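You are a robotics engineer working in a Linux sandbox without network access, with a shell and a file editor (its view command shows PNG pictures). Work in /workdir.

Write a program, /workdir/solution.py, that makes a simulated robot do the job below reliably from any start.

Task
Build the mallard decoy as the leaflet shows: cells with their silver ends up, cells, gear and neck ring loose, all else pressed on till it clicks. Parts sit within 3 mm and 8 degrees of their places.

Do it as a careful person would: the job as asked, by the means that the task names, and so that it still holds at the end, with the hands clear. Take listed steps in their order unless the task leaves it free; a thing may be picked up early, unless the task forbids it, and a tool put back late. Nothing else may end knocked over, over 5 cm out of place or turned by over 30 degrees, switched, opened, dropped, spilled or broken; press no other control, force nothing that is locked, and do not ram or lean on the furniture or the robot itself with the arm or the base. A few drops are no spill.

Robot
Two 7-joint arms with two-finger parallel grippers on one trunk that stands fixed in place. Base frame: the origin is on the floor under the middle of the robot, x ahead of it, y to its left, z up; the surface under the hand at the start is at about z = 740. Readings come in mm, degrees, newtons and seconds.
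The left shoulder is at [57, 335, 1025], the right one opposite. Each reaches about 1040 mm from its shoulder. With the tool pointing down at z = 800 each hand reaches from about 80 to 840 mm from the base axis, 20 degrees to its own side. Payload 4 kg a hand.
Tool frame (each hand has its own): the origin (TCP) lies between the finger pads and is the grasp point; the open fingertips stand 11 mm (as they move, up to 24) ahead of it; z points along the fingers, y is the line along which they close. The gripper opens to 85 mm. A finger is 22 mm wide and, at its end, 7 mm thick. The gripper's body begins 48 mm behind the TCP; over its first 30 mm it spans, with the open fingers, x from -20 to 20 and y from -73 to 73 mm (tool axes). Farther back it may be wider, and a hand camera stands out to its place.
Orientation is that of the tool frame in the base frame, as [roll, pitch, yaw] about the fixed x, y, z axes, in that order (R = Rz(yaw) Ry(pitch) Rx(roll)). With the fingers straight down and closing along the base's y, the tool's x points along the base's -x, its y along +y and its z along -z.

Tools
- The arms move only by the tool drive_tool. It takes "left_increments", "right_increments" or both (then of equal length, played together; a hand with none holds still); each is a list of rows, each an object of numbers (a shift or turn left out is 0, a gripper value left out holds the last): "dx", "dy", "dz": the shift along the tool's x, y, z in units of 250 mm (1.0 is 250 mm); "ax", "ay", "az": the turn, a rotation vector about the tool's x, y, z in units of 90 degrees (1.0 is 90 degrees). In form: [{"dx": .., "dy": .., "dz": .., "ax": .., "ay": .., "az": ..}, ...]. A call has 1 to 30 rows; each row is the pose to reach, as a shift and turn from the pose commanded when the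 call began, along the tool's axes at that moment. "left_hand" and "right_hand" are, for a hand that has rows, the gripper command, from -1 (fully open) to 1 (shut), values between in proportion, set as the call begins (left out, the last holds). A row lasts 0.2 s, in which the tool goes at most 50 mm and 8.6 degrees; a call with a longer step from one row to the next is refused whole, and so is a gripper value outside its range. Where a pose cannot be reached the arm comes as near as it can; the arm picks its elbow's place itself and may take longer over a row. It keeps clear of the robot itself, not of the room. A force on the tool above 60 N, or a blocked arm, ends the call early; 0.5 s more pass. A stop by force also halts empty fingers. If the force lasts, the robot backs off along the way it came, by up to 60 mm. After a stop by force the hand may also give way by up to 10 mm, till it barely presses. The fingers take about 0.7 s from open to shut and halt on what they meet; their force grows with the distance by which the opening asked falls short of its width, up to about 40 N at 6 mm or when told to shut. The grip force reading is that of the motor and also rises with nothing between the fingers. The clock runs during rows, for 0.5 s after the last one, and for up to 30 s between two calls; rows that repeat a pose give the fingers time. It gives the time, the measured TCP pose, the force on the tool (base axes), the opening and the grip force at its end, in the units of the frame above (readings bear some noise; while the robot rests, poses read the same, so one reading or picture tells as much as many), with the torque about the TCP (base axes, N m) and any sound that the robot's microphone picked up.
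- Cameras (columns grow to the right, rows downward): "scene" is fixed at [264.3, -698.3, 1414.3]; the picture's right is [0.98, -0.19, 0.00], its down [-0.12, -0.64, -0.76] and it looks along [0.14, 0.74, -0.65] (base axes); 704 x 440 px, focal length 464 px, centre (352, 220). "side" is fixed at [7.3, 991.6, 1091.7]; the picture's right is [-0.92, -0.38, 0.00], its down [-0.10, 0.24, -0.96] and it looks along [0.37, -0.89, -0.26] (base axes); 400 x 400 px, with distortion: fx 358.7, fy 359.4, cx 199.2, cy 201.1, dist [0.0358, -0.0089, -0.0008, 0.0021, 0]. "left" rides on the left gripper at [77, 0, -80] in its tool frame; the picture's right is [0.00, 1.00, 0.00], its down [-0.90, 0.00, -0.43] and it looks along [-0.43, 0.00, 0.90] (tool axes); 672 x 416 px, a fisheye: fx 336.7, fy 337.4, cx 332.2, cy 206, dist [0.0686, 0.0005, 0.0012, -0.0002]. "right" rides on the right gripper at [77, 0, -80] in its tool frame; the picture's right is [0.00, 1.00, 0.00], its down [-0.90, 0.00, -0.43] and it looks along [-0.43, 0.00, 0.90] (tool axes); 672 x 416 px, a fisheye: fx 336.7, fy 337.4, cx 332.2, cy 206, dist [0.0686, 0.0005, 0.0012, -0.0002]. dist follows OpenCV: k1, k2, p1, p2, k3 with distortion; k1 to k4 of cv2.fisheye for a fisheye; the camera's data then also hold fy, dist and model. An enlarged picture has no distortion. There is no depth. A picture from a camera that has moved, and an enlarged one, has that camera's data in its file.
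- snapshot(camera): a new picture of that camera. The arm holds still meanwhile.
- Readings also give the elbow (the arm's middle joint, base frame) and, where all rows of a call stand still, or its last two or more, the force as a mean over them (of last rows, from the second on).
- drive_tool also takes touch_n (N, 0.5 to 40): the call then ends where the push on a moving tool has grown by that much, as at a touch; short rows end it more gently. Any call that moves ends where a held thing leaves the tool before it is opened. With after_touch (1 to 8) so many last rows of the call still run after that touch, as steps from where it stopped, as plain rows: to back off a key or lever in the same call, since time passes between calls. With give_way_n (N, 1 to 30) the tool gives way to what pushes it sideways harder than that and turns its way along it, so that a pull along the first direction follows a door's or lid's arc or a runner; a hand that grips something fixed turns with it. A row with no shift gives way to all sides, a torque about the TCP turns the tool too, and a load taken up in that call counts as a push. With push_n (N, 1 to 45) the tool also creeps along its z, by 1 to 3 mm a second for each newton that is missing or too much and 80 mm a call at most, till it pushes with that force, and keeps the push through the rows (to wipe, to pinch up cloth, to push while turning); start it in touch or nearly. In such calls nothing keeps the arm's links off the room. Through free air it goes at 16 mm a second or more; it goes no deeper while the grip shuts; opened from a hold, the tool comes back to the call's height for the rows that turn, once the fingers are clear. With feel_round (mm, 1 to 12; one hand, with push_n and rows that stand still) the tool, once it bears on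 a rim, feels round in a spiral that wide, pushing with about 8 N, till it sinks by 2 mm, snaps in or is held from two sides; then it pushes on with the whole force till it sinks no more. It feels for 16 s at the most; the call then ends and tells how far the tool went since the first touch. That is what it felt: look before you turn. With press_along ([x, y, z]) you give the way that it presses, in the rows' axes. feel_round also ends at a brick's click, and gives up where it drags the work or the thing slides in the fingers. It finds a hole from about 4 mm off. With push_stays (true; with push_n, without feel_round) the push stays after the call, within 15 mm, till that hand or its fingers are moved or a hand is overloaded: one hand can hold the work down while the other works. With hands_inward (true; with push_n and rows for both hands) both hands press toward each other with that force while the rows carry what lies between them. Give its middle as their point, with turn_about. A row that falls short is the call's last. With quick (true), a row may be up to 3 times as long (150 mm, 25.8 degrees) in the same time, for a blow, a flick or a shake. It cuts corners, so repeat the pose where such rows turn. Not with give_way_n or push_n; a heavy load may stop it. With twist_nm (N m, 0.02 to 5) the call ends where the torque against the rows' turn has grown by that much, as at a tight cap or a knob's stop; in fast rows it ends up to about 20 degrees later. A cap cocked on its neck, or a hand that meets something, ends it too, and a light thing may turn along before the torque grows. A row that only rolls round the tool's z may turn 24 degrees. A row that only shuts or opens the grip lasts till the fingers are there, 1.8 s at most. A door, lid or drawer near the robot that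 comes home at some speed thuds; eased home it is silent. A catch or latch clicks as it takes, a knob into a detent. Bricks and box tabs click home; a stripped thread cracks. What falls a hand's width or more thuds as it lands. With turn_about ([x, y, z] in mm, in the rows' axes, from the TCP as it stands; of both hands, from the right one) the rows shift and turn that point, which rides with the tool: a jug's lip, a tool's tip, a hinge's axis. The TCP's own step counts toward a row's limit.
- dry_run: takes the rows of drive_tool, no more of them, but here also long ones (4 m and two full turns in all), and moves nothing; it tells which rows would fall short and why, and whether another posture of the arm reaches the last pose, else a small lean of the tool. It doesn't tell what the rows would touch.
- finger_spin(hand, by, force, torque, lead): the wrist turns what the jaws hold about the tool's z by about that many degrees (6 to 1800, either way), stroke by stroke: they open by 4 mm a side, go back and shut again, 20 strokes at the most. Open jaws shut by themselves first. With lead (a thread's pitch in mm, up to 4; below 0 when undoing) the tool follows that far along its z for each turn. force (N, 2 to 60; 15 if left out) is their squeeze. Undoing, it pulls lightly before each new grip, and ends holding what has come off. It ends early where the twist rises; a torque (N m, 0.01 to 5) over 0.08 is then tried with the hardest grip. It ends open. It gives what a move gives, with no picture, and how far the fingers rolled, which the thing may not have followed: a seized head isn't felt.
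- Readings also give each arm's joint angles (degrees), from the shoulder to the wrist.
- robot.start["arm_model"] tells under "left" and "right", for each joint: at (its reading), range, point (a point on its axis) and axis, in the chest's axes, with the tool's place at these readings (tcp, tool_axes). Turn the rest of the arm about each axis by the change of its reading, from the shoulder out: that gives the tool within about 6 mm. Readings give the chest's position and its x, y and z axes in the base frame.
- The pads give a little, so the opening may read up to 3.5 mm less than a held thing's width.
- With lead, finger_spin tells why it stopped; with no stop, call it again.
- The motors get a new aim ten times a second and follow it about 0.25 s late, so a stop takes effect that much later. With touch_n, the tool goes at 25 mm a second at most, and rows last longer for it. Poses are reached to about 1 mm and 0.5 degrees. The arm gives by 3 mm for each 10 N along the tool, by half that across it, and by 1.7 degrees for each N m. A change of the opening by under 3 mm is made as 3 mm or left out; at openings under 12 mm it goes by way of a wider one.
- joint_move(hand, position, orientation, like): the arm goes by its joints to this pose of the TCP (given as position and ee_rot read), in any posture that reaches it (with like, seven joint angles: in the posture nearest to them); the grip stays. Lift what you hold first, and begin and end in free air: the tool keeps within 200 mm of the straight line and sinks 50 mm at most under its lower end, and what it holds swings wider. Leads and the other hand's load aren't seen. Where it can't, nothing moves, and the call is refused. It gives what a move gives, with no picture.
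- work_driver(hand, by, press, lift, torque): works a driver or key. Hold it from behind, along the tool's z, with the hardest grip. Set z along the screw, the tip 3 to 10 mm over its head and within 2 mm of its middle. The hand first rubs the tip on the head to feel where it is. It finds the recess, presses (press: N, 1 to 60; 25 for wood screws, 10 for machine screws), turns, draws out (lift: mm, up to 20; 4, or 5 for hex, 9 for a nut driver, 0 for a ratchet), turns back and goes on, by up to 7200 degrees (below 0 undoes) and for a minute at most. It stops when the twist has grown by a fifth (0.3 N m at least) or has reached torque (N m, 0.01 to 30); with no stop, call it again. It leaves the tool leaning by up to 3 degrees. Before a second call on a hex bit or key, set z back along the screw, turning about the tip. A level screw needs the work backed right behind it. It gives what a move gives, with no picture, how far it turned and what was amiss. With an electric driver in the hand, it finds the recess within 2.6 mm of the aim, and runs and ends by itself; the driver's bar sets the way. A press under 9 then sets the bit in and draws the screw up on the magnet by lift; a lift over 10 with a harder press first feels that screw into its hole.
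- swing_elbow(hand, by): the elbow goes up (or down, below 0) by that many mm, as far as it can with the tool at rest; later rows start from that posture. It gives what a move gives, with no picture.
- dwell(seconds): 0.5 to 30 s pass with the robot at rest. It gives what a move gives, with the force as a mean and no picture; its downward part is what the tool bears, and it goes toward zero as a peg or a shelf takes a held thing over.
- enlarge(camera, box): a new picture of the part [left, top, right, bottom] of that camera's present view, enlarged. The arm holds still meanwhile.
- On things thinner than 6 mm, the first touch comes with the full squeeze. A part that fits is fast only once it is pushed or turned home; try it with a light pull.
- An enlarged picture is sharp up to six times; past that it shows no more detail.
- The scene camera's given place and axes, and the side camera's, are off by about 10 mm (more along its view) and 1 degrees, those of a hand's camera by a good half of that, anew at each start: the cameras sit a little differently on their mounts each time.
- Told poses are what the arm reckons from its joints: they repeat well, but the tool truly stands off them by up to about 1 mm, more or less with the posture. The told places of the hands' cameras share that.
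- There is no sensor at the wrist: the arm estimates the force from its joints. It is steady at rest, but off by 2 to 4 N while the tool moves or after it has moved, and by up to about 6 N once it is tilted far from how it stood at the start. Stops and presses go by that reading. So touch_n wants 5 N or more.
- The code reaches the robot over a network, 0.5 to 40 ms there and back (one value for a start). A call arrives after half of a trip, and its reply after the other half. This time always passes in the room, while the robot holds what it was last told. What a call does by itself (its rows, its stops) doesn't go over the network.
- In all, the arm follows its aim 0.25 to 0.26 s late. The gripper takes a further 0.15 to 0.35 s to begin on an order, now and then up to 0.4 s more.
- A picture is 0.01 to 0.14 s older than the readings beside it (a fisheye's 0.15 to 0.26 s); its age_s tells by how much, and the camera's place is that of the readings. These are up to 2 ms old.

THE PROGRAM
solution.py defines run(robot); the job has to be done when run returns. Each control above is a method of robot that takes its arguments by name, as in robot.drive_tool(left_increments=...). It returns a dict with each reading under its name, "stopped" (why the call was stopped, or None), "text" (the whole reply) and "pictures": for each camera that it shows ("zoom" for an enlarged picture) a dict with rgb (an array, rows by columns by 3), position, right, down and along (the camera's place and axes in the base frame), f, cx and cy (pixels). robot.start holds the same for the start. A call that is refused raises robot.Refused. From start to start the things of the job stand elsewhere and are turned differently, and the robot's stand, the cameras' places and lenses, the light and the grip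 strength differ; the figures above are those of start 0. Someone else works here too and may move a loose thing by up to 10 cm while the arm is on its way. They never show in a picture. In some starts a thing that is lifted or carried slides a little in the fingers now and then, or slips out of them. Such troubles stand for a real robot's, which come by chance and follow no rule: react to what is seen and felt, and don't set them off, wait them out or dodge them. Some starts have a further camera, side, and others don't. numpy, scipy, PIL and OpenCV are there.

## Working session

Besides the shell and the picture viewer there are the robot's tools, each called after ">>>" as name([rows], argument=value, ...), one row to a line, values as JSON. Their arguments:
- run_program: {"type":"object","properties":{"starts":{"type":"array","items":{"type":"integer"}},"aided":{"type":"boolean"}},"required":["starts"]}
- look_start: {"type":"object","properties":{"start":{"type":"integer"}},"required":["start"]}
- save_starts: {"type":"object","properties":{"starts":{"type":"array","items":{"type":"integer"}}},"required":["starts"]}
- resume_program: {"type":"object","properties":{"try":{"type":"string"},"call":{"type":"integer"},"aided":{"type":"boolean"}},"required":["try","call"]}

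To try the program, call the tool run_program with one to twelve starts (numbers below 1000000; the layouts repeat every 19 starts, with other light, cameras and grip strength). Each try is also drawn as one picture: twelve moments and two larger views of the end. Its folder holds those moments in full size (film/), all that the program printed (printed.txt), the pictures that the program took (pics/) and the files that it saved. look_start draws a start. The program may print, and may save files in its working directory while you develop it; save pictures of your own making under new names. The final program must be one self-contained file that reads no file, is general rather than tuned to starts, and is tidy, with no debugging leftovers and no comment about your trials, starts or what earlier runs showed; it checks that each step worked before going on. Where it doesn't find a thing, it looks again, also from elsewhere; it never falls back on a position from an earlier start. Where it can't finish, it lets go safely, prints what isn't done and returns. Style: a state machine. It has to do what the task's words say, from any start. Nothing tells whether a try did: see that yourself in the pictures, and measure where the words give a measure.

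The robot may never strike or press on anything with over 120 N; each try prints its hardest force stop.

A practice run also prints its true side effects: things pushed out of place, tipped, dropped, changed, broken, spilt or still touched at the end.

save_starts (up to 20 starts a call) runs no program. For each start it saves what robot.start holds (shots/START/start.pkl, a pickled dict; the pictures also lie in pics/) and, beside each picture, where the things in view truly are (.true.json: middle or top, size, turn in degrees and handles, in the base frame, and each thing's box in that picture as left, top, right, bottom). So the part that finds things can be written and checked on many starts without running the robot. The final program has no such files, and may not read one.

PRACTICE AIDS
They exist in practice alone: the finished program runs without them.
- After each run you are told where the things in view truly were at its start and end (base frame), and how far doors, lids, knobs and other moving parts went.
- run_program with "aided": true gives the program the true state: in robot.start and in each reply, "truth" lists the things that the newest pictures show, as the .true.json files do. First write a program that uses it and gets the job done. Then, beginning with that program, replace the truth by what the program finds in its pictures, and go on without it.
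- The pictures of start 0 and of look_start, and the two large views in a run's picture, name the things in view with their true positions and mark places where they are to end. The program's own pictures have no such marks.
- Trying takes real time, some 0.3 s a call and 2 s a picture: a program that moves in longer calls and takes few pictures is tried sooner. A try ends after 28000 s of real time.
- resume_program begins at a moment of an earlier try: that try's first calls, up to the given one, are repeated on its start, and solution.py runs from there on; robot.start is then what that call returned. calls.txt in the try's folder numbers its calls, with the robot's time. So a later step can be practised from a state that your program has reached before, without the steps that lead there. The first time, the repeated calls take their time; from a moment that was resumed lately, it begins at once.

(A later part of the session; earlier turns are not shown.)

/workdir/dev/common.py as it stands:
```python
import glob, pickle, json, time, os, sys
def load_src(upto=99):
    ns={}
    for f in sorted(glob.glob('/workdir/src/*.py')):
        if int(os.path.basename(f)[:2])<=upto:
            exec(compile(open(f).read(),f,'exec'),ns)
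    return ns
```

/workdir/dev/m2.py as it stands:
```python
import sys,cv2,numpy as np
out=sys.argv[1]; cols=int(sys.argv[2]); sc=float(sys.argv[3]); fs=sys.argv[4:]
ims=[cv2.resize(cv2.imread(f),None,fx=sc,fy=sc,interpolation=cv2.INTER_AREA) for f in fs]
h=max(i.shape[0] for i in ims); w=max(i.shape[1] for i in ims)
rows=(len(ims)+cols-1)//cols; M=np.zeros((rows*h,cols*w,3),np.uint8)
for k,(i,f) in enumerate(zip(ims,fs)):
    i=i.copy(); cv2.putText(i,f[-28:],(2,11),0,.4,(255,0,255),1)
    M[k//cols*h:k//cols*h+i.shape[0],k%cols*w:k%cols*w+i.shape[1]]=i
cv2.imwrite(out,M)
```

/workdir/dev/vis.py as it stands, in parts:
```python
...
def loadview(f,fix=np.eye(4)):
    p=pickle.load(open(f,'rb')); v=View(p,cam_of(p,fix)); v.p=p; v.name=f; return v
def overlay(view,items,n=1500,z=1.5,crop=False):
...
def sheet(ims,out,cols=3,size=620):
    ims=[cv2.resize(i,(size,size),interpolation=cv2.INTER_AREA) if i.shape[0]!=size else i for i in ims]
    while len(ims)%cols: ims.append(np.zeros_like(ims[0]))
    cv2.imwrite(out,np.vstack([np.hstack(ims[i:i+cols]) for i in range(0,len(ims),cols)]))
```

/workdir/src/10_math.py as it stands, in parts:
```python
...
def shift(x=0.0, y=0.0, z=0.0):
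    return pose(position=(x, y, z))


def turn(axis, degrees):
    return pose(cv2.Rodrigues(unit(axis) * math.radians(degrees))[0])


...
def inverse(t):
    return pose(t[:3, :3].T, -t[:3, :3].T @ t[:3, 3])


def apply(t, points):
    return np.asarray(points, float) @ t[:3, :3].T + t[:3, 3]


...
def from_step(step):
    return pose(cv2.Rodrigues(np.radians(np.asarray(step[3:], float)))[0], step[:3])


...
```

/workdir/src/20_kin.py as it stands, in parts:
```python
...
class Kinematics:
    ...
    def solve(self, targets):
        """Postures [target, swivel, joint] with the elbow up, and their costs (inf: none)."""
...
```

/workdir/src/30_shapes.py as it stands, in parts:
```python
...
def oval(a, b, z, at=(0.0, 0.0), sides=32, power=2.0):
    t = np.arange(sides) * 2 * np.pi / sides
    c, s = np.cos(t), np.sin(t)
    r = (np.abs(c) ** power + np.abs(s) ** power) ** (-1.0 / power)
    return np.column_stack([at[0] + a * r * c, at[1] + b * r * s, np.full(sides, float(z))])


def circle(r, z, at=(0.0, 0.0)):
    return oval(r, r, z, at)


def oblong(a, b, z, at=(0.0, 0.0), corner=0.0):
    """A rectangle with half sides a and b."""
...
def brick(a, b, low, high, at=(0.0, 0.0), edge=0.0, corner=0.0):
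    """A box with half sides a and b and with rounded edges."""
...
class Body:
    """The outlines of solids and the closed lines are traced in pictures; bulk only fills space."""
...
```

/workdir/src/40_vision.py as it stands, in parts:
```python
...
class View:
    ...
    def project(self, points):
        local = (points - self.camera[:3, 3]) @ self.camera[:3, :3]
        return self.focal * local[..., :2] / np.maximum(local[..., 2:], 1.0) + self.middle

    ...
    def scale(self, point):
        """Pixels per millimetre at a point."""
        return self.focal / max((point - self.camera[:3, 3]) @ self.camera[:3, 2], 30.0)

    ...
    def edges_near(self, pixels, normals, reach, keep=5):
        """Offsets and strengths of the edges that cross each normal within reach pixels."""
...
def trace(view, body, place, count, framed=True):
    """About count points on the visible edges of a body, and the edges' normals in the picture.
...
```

View /workdir/view/m1.png

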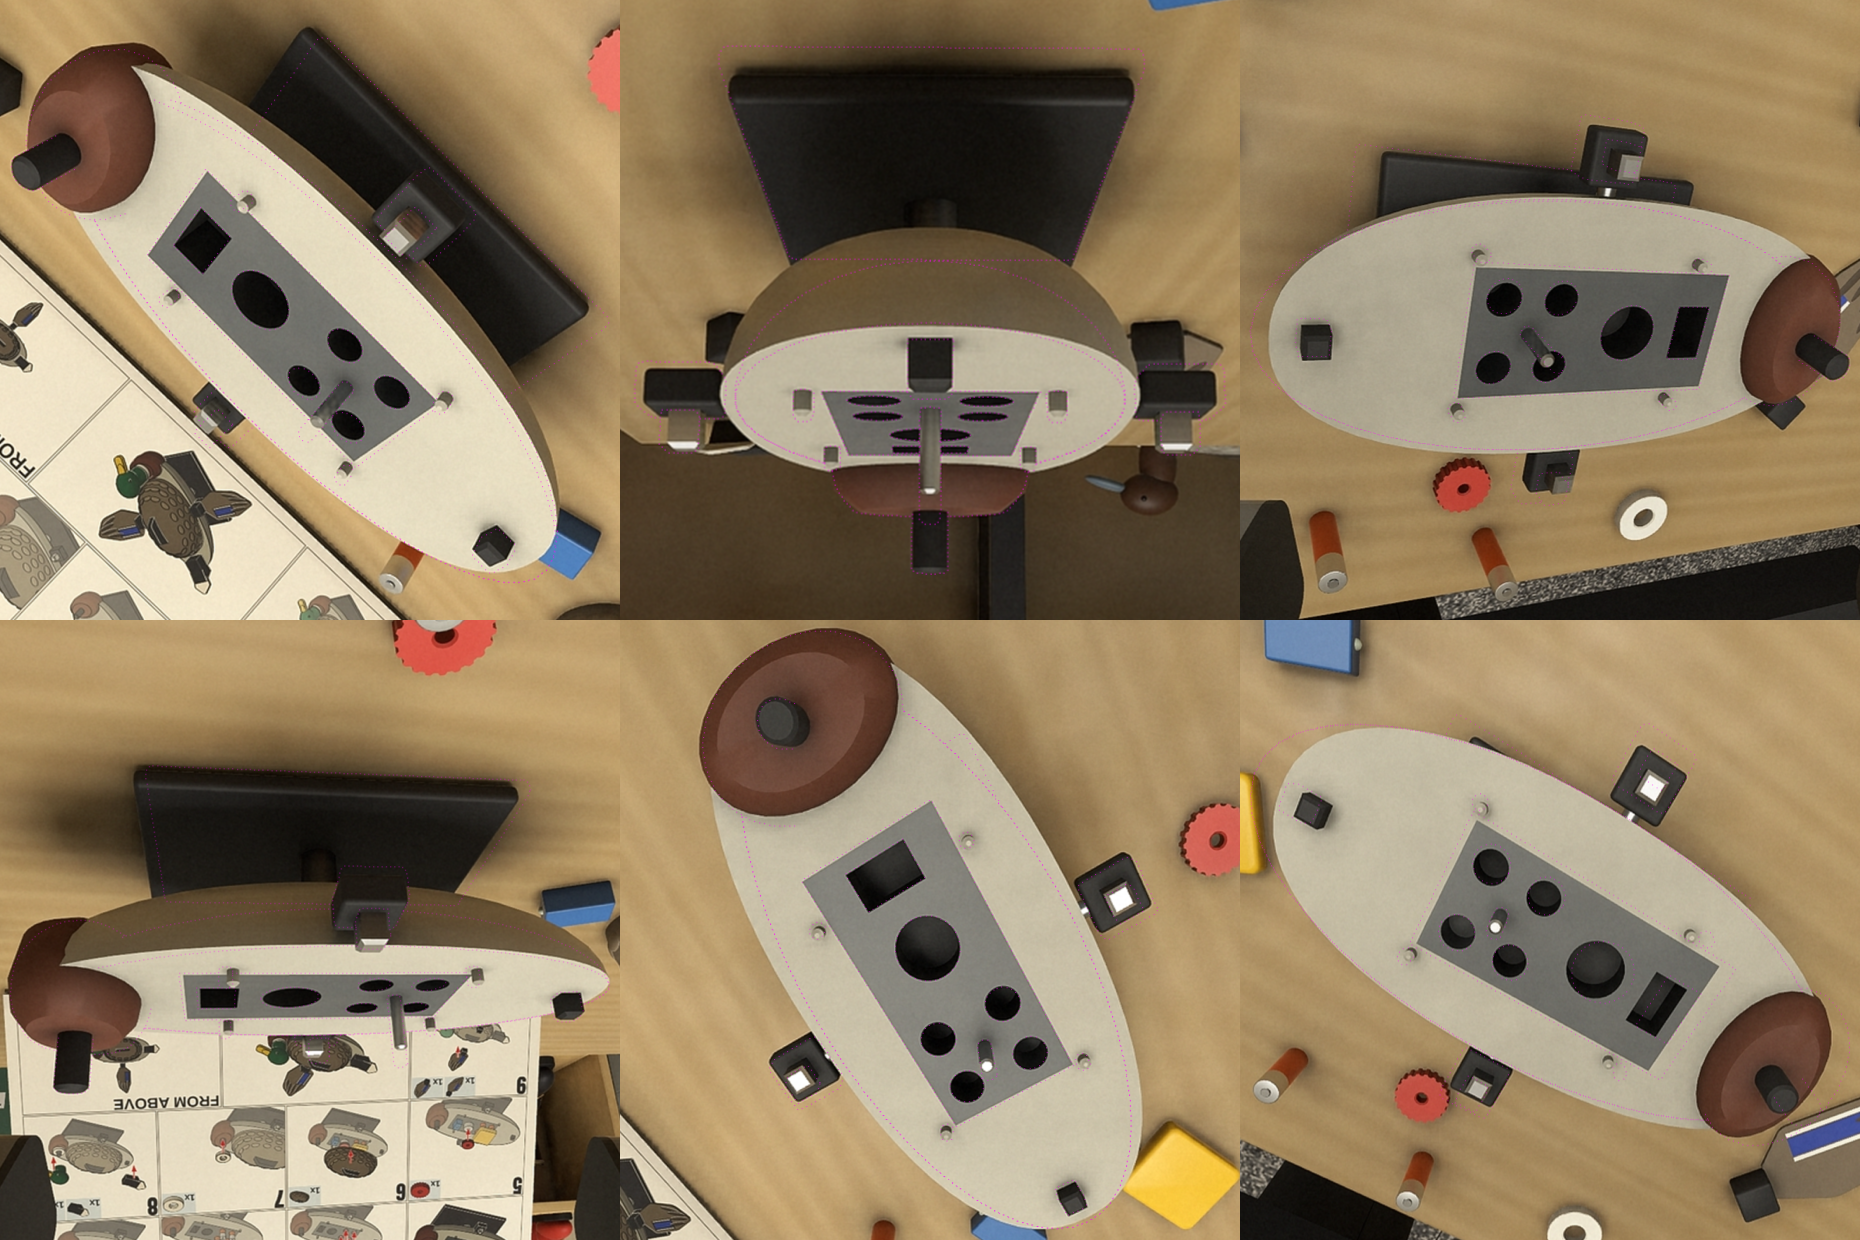

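```bash
cd /workdir; cat > dev/bundle.py <<'E'
from vis import *
def bundle(make,P,views,place,axes,spread,fixed=(),mount=np.zeros(6),mount_sd=(8,8,8,1,1,1),station_sd=(.4,.4,.4,.03,.03,.03),widths=(4,3,2,1.5,1,.7,.5,.4,.3,.25,.2,.2),count=900,gsd=3,verbose=True):
    """make(P)->(solids,lines,bulk). views need .cam0 and .station"""
    P=dict(P); keys=[k for k in P if k not in fixed]; st=sorted({v.station for v in views})
    ng=len(keys); x=np.r_[[P[k] for k in keys],np.zeros(6),mount,np.zeros(6*len(st))].astype(float)
    x0=x.copy(); sd=np.maximum(np.r_[[gsd]*ng,spread,mount_sd,np.tile(station_sd,len(st))],1e-4)
    def par(x): return {**P,**dict(zip(keys,x[:ng]))}
    def verts(x):
        r=make(par(x)); return np.vstack([*r[0],*r[1]])
    def plc(x): return axes@from_step(x[ng:ng+6])@inverse(axes)@place
    def cam(x,v):
        k=ng+12+6*st.index(v.station); return v.cam0@from_step(x[ng+6:ng+12])@from_step(x[k:k+6])
    for w in widths:
        B=Body(*make(par(x))); V=B.vertices; dV=[(verts(x+1e-3*np.eye(len(x))[i])-V)/1e-3 for i in range(ng)]
        T=plc(x); J=[];O=[];S=[]
        for v in views:
            v.camera=cam(x,v); TRACE_HOOK[:]=[1]
            pts,nm,_=trace(v,B,T,count); a,b,t=TRACE_HOOK
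            if len(pts)==0: continue
            px=v.project(pts); sc=v.scale(apply(T,B.centre)); j=np.zeros((len(pts),len(x))); loc=V[b]*(1-t)+V[a]*t
            f=lambda q:((v.project(q)-px)*nm).sum(1)/1e-3/sc
            for i in range(ng): j[:,i]=f(pts+1e-3*(dV[i][b]*(1-t)+dV[i][a]*t)@T[:3,:3].T)
            for i in range(ng,ng+6): j[:,i]=f(apply(plc(x+1e-3*np.eye(len(x))[i]),loc))
            k=ng+12+6*st.index(v.station)
            for i in range(6):
                v.camera=cam(x+1e-3*np.eye(len(x))[k+i],v); j[:,k+i]=j[:,ng+6+i]=f(pts)
            v.camera=cam(x,v); o,s=v.edges_near(px,nm,math.ceil(2.5*w*sc)+2); J.append(j);O.append(o/sc);S.append(s)
        J,O,S=np.vstack(J),np.vstack(O),np.vstack(S); d=np.zeros(len(x))
        for it in range(6):
            m=S*np.exp(-.5*((O-(J@d)[:,None])/w)**2); W=m/(m.sum(1,keepdims=True)+.15)*.1/max(w,.3)**2
            A=J.T@(J*W.sum(1)[:,None])+np.diag(1/sd**2); d=np.linalg.solve(A,J.T@(W*O).sum(1)-(x-x0)/sd**2)
        x=x+d; x0[:ng]=x[:ng]
        sup=(S*np.exp(-.5*((O-(J@d)[:,None])/.3)**2)).max(1).mean()
    err=np.sqrt(np.diag(np.linalg.inv(A)))
    for v in views: v.camera=cam(x,v)
    if verbose:
        print('support %.2f'%sup,'pose',x[ng:ng+6],'mount',x[ng+6:ng+12],'+-',err[ng+6:ng+12]); print('stations',x[ng+12:].reshape(-1,6).std(0))
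        print(', '.join('%s=%.2f%s'%(k,x[i],'' if err[i]<.15 else '(%.1f)'%err[i]) for i,k in enumerate(keys)))
    return par(x),plc(x),x[ng+6:ng+12],x[ng+12:].reshape(-1,6)
def stations(files):
    vs=[loadview(f) for f in files]
    for v in vs: v.cam0=v.camera.copy(); v.station=tuple(v.p['T'][:3,3].round(0))+tuple(v.p['T'][:3,0].round(2))
    return vs
E
cat > dev/fit_hull.py <<'E'
from bundle import *
P0=dict(da=130,db=62,pw=2.1,pl0=-49,pl1=77,plw=30,cx0=-35,cx1=-9,cy=16,cr=7.6,postx=-22,postr=3,posth=113,mx=28,mr=13.5,rx=62,ra=8.4,rb=13.4,
 pinx0=-49,pinx1=57,piny=35,pinr=2.5,pinh=92,tx=-108,th=5,ttop=97,tch=1.5,nx=119,nr=7,ntop=125,wy=77,wx=4,wh=5,wtop=94,wch=1.5,wb=12,wb1=82,wb0=70,ba=85,bb=55,bh=8,bx=0,
 brx=117,bra=29,brb=41,brc=30,brz=82,brlat=40,brlow=-50,bowl=45,D=85)
def make(p):
    g=type('o',(),p); D=g.D
    bowl=egg(g.da,g.db,g.bowl,(0,0,D),-90,0,48,g.pw)
    solids=[rod(g.postr,D,g.posth,(g.postx,0),1.2),peg(g.th,D,g.ttop,(g.tx,0),g.tch),rod(g.nr,100,g.ntop,(g.nx,0),1.2),brick(g.ba,g.bb,0,g.bh,(g.bx,0),2.5),bowl,
        egg(g.bra,g.brb,g.brc,(g.brx,0,g.brz),g.brlow,g.brlat)]
    solids+=[rod(g.pinr,D,g.pinh,(x,sy*g.piny),1.2) for x in(g.pinx0,g.pinx1) for sy in(1,-1)]
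    for s in(1,-1): solids+=[peg(g.wh,g.wb1,g.wtop,(g.wx,s*g.wy),g.wch),brick(g.wb,g.wb,g.wb0,g.wb1,(g.wx,s*g.wy),2)]
    lines=[oval(g.da,g.db,D,sides=48,power=g.pw),oblong((g.pl1-g.pl0)/2,g.plw,D,((g.pl1+g.pl0)/2,0)),circle(g.mr,D,(g.mx,0)),oblong(g.ra,g.rb,D,(g.rx,0))]
    lines+=[circle(g.cr,D,(x,s*g.cy)) for x in(g.cx0,g.cx1) for s in(1,-1)]
    return solids,lines
if __name__=='__main__':
    H=shift(480,-31,740)@turn(Z,-90)@shift(-12,0,0)
    vs=stations(sorted(glob.glob('runs/008_start3/h*.pkl')))
    P,T,m,s=bundle(make,P0,vs,H,H@shift(0,0,85),(5,5,1,0,0,1),fixed=('D',),mount=np.array([0,0,7,0,0,0.]),widths=(5,4,3,3,2,2,1.5,1.5,1,1,.7,.7,.5,.4,.3,.25,.2,.2))
    print(s); pickle.dump((P,T,m),open('dev/hull.pkl','wb'))
    B=Body(*make(P)); al=[v for v in vs if 'all' in v.name]
    sheet([overlay(al[i],[(B,T)],crop=True,n=3000) for i in(0,2,4,5,6,8)],'view/m1.png')
E
time python dev/fit_hull.py
```

```text
support 0.78 pose [10.68  0.22 -0.49  0.    0.    0.01] mount [ 0.77 -4.76  4.03  0.24  0.19 -0.14] +- [0.3  0.32 0.65 0.03 0.05 0.04]
stations [0.18 0.27 0.38 0.01 0.01 0.02]
da=134.81(0.2), db=61.95, pw=2.30, pl0=-59.85, pl1=63.89, plw=29.94, cx0=-45.86, cx1=-19.92, cy=15.96, cr=7.57, postx=-33.01(0.2), postr=-2.56, posth=108.12(0.3), mx=15.98, mr=13.37, rx=52.19, ra=11.70, rb=13.41, pinx0=-61.04(3.0), pinx1=45.84(3.0), piny=31.91(3.0), pinr=-0.15(3.0), pinh=84.82(3.0), tx=-118.75(0.2), th=5.02, ttop=96.05(0.3), tch=1.62(0.4), nx=109.74(0.2), nr=6.93, ntop=124.79(0.2), wy=76.89, wx=-3.93, wh=11.68, wtop=90.45(0.5), wch=10.48(0.6), wb=12.03, wb1=80.10(0.2), wb0=69.11, ba=84.46(0.2), bb=54.55, bh=11.34(0.4), bx=-0.06, brx=109.71(0.2), bra=27.41, brb=41.11, brc=30.39(0.4), brz=81.15(0.2), brlat=40.21(0.9), brlow=-47.89(2.5), bowl=49.82
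[[ 0.06 -0.2  -0.08  0.01  0.    0.  ]
 [-0.17  0.23  0.85  0.   -0.01 -0.03]
 [-0.21  0.65 -0.51 -0.03 -0.    0.01]
 [-0.01 -0.29  0.07 -0.   -0.01  0.01]
 [ 0.18 -0.03 -0.09  0.    0.01 -0.01]
 [-0.24  0.01 -0.09 -0.    0.   -0.02]
 [-0.05 -0.22  0.1   0.01  0.01 -0.  ]
 [ 0.25 -0.3  -0.48  0.01 -0.02  0.06]
 [ 0.28  0.1   0.39 -0.01  0.01 -0.01]
 [-0.08  0.03 -0.16  0.01  0.   -0.01]]
real	0m12.329s
user	0m22.154s
sys	0m0.387s
```

View /workdir/view/m1.png

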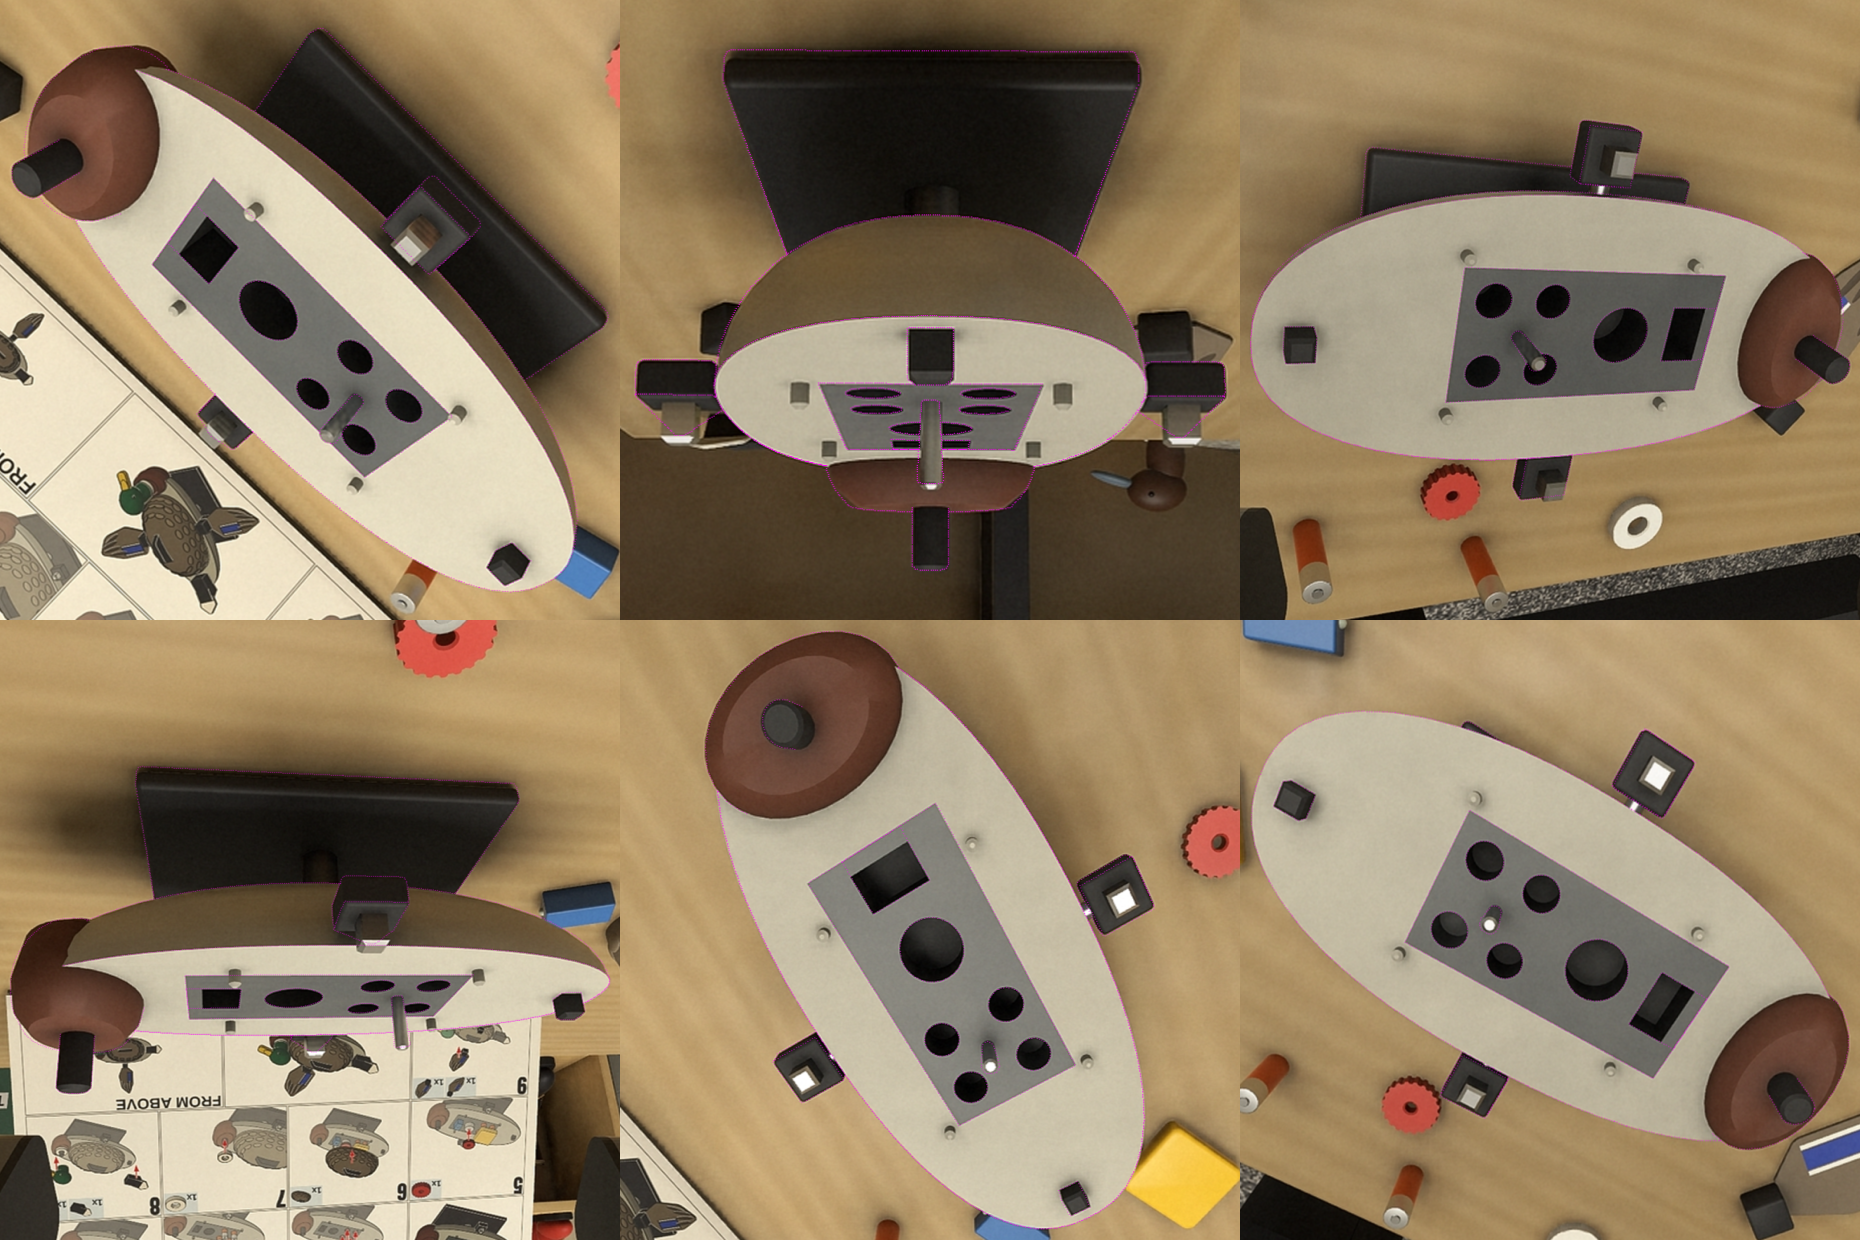

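```bash
cd /workdir; cat > dev/fit_hull2.py <<'E'
from fit_hull import *
P,T,m=pickle.load(open('dev/hull.pkl','rb'))
P.update(da=135,db=62,pw=2.3,pl0=-60,pl1=64,plw=30,cx0=-46,cx1=-20,cy=16,cr=7.6,postx=-33,postr=2.6,posth=109,mx=16,mr=13.4,rx=49,ra=8.4,rb=13.4,pinx0=-60,pinx1=44,piny=35,pinr=2.5,pinh=92,
 tx=-119,ttop=96,nx=110,wy=77,wx=-6,wh=5,wtop=92,wch=1.5,wb=12,wb1=81,wb0=69,bh=10,ba=85,bb=55)
vs=stations(sorted(glob.glob('runs/008_start3/h*.pkl')))
H=shift(480,-31,740)@turn(Z,-90)@shift(-1.3,0.2,-.3)
P,T,m,s=bundle(make,P,vs,H,H@shift(0,0,85),(5,5,1,0,0,1),fixed=('D','da','db','pw'),mount=m,widths=(1.5,1.2,1,1,.7,.7,.5,.4,.3,.25,.2,.2),count=1500)
pickle.dump((P,T,m),open('dev/hull2.pkl','wb'))
B=Body(*make(P)); al=[v for v in vs if 'all' not in v.name]
sheet([overlay(al[i],[(B,T)],n=3000,z=1) for i in(0,3,4,10,11,15)],'view/m1.png',size=672)
E
time python dev/fit_hull2.py
```

```text
support 0.79 pose [ 0.03  0.03 -0.24  0.    0.    0.02] mount [ 0.67 -4.71  3.76  0.25  0.21 -0.13] +- [0.25 0.3  0.33 0.02 0.04 0.03]
stations [0.19 0.28 0.4  0.01 0.01 0.04]
pl0=-59.95, pl1=63.90, plw=29.97, cx0=-45.95, cx1=-19.99, cy=15.98, cr=7.58, postx=-32.97, postr=3.02, posth=109.97(0.2), mx=15.95, mr=13.39, rx=48.92, ra=8.42, rb=13.41, pinx0=-59.97, pinx1=43.92, piny=34.99, pinr=2.59, pinh=91.67, tx=-118.90, th=5.03, ttop=96.03(0.2), tch=1.58(0.3), nx=109.79, nr=6.94, ntop=124.80, wy=76.93, wx=-3.98, wh=5.09, wtop=92.80(0.2), wch=1.51(0.3), wb=12.01, wb1=80.96, wb0=69.06, ba=84.55, bb=54.63, bh=11.18(0.2), bx=-0.11, brx=109.76, bra=27.48, brb=41.19, brc=30.47(0.3), brz=81.04, brlat=40.20(0.7), brlow=-46.24(2.3), bowl=49.85
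real	0m11.873s
user	0m21.429s
sys	0m0.419s
```

View /workdir/view/m1.png

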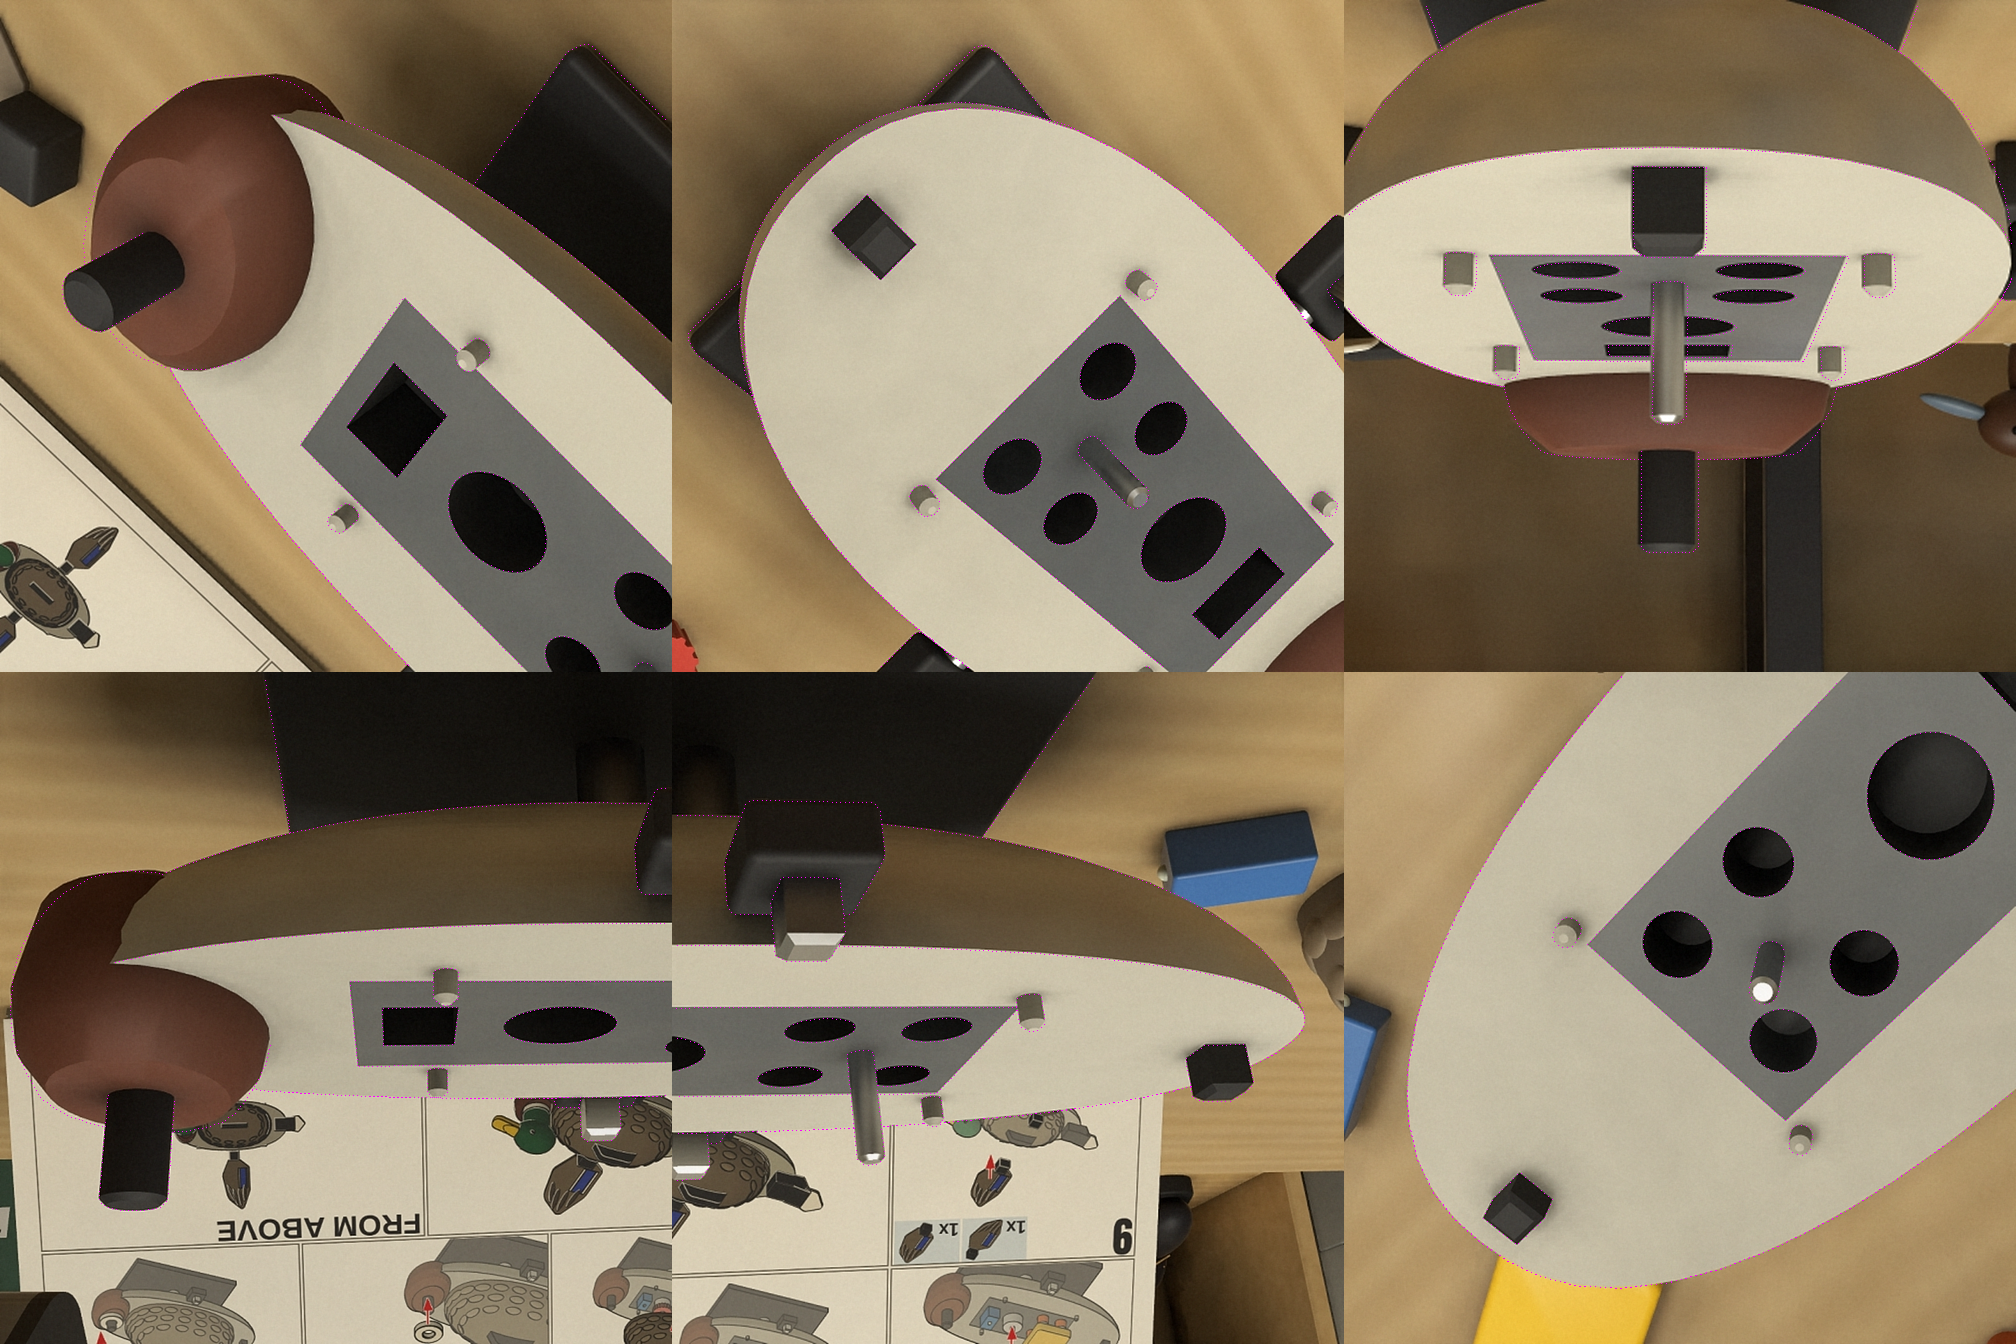

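```bash
cd /workdir
python dev/m2.py view/m1.png 4 0.68 runs/004_start3/{head,tail,back}{0,1,2,3}.png
```

```text
(no output)
```

View /workdir/view/m1.png

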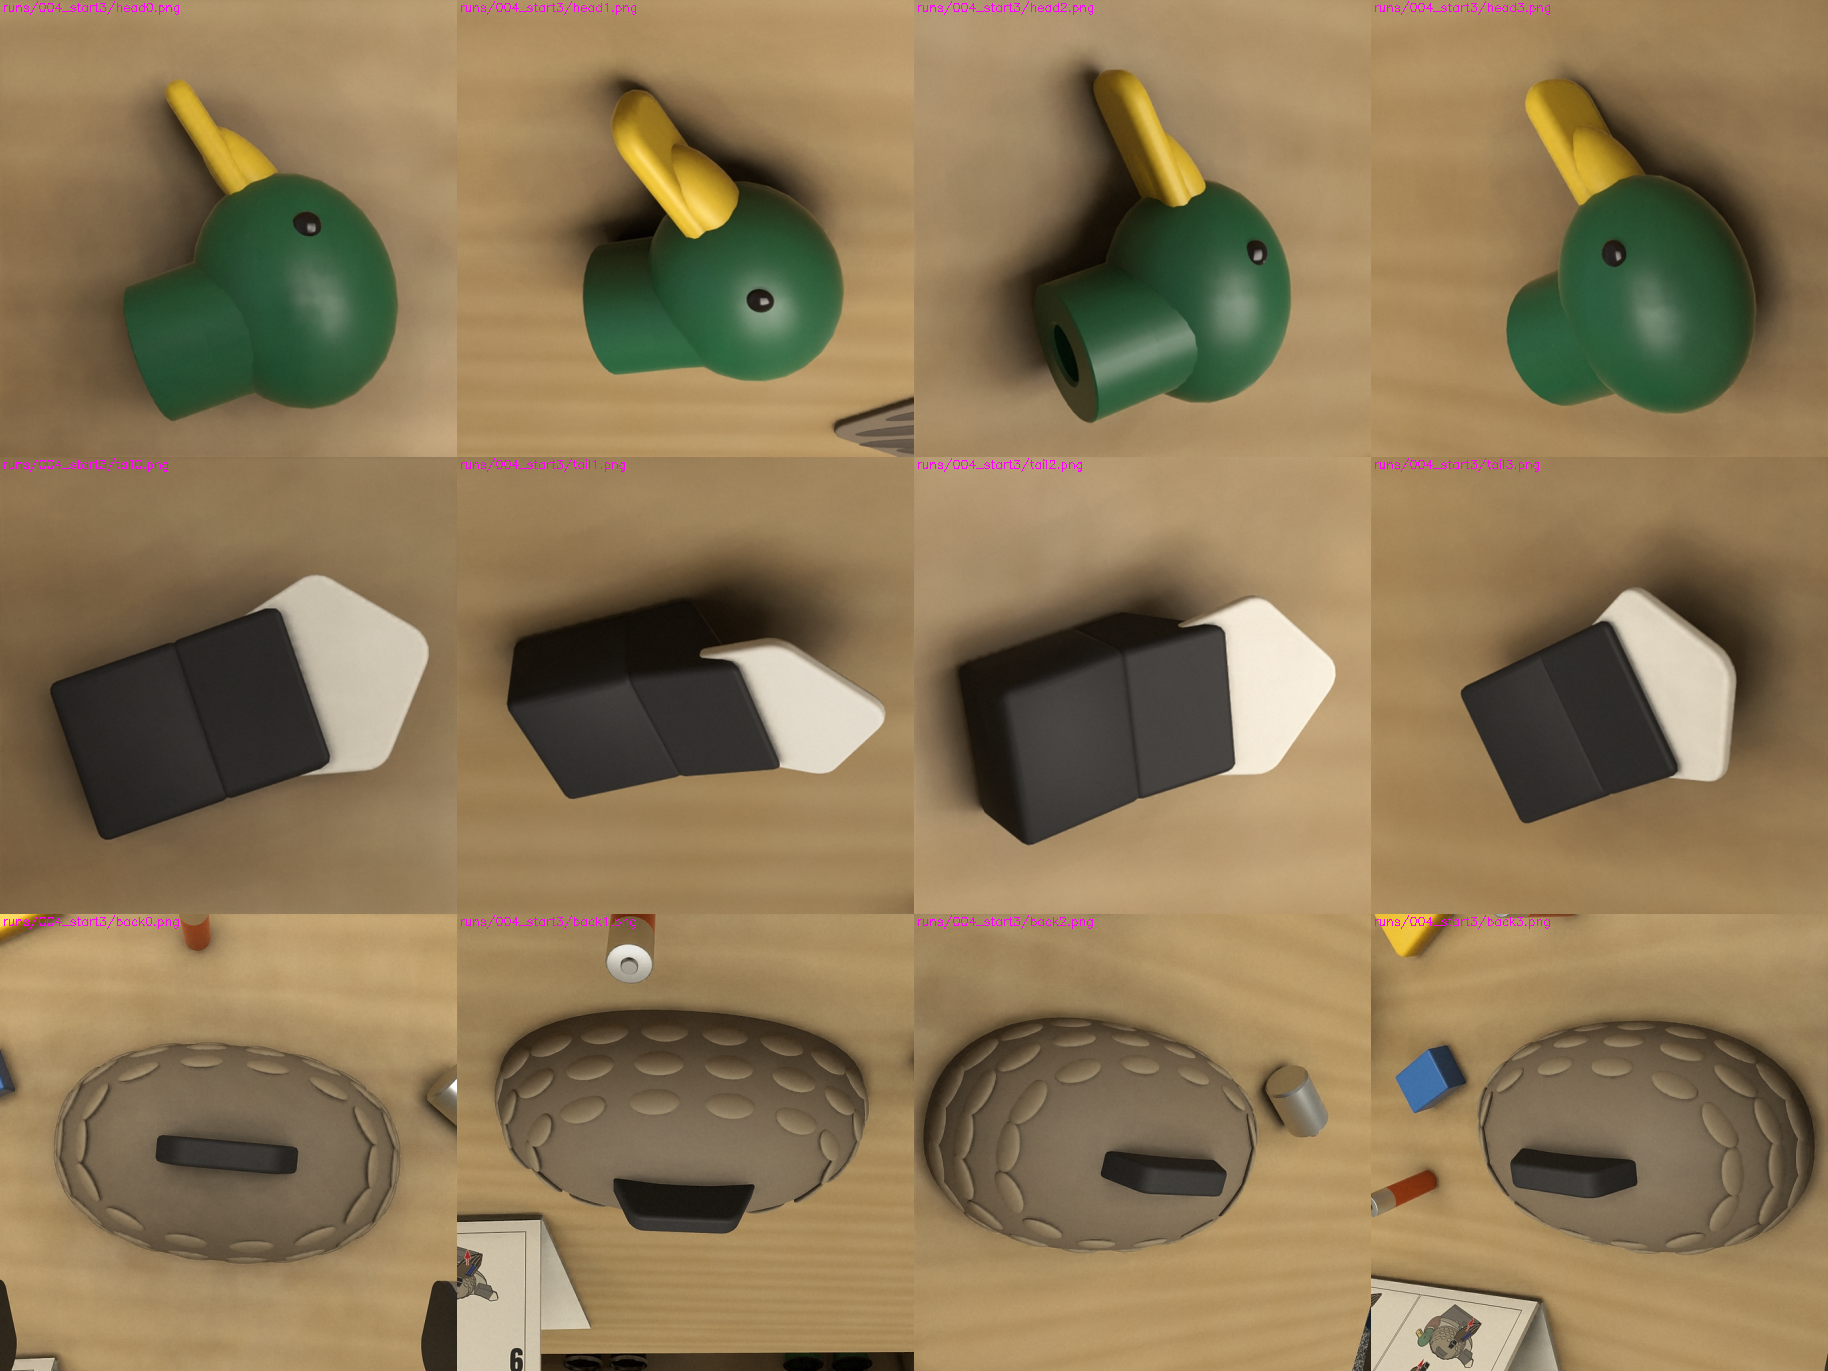

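```bash
cd /workdir; ls src dev; python dev/m2.py view/m1.png 4 0.68 runs/007_start3/{back,lid,tail}_under{0,1}.png runs/006_start3/left_under{0,1}.png runs/004_start3/{receiver0,receiver2,motor0,gear0}.png
```

```text
dev:
bp.py
bundle.py
common.py
exp1.py
exp2.py
exp3.py
exp_lib.py
fit_hull.py
fit_hull2.py
fk0.py
hull.pkl
hull2.pkl
layouts.py
lib0.py
m2.py
mont.py
ortho.py
t_kin.py
t_mount.py
t_mount2.py
vis.py

src:
10_math.py
20_kin.py
30_shapes.py
40_vision.py
```

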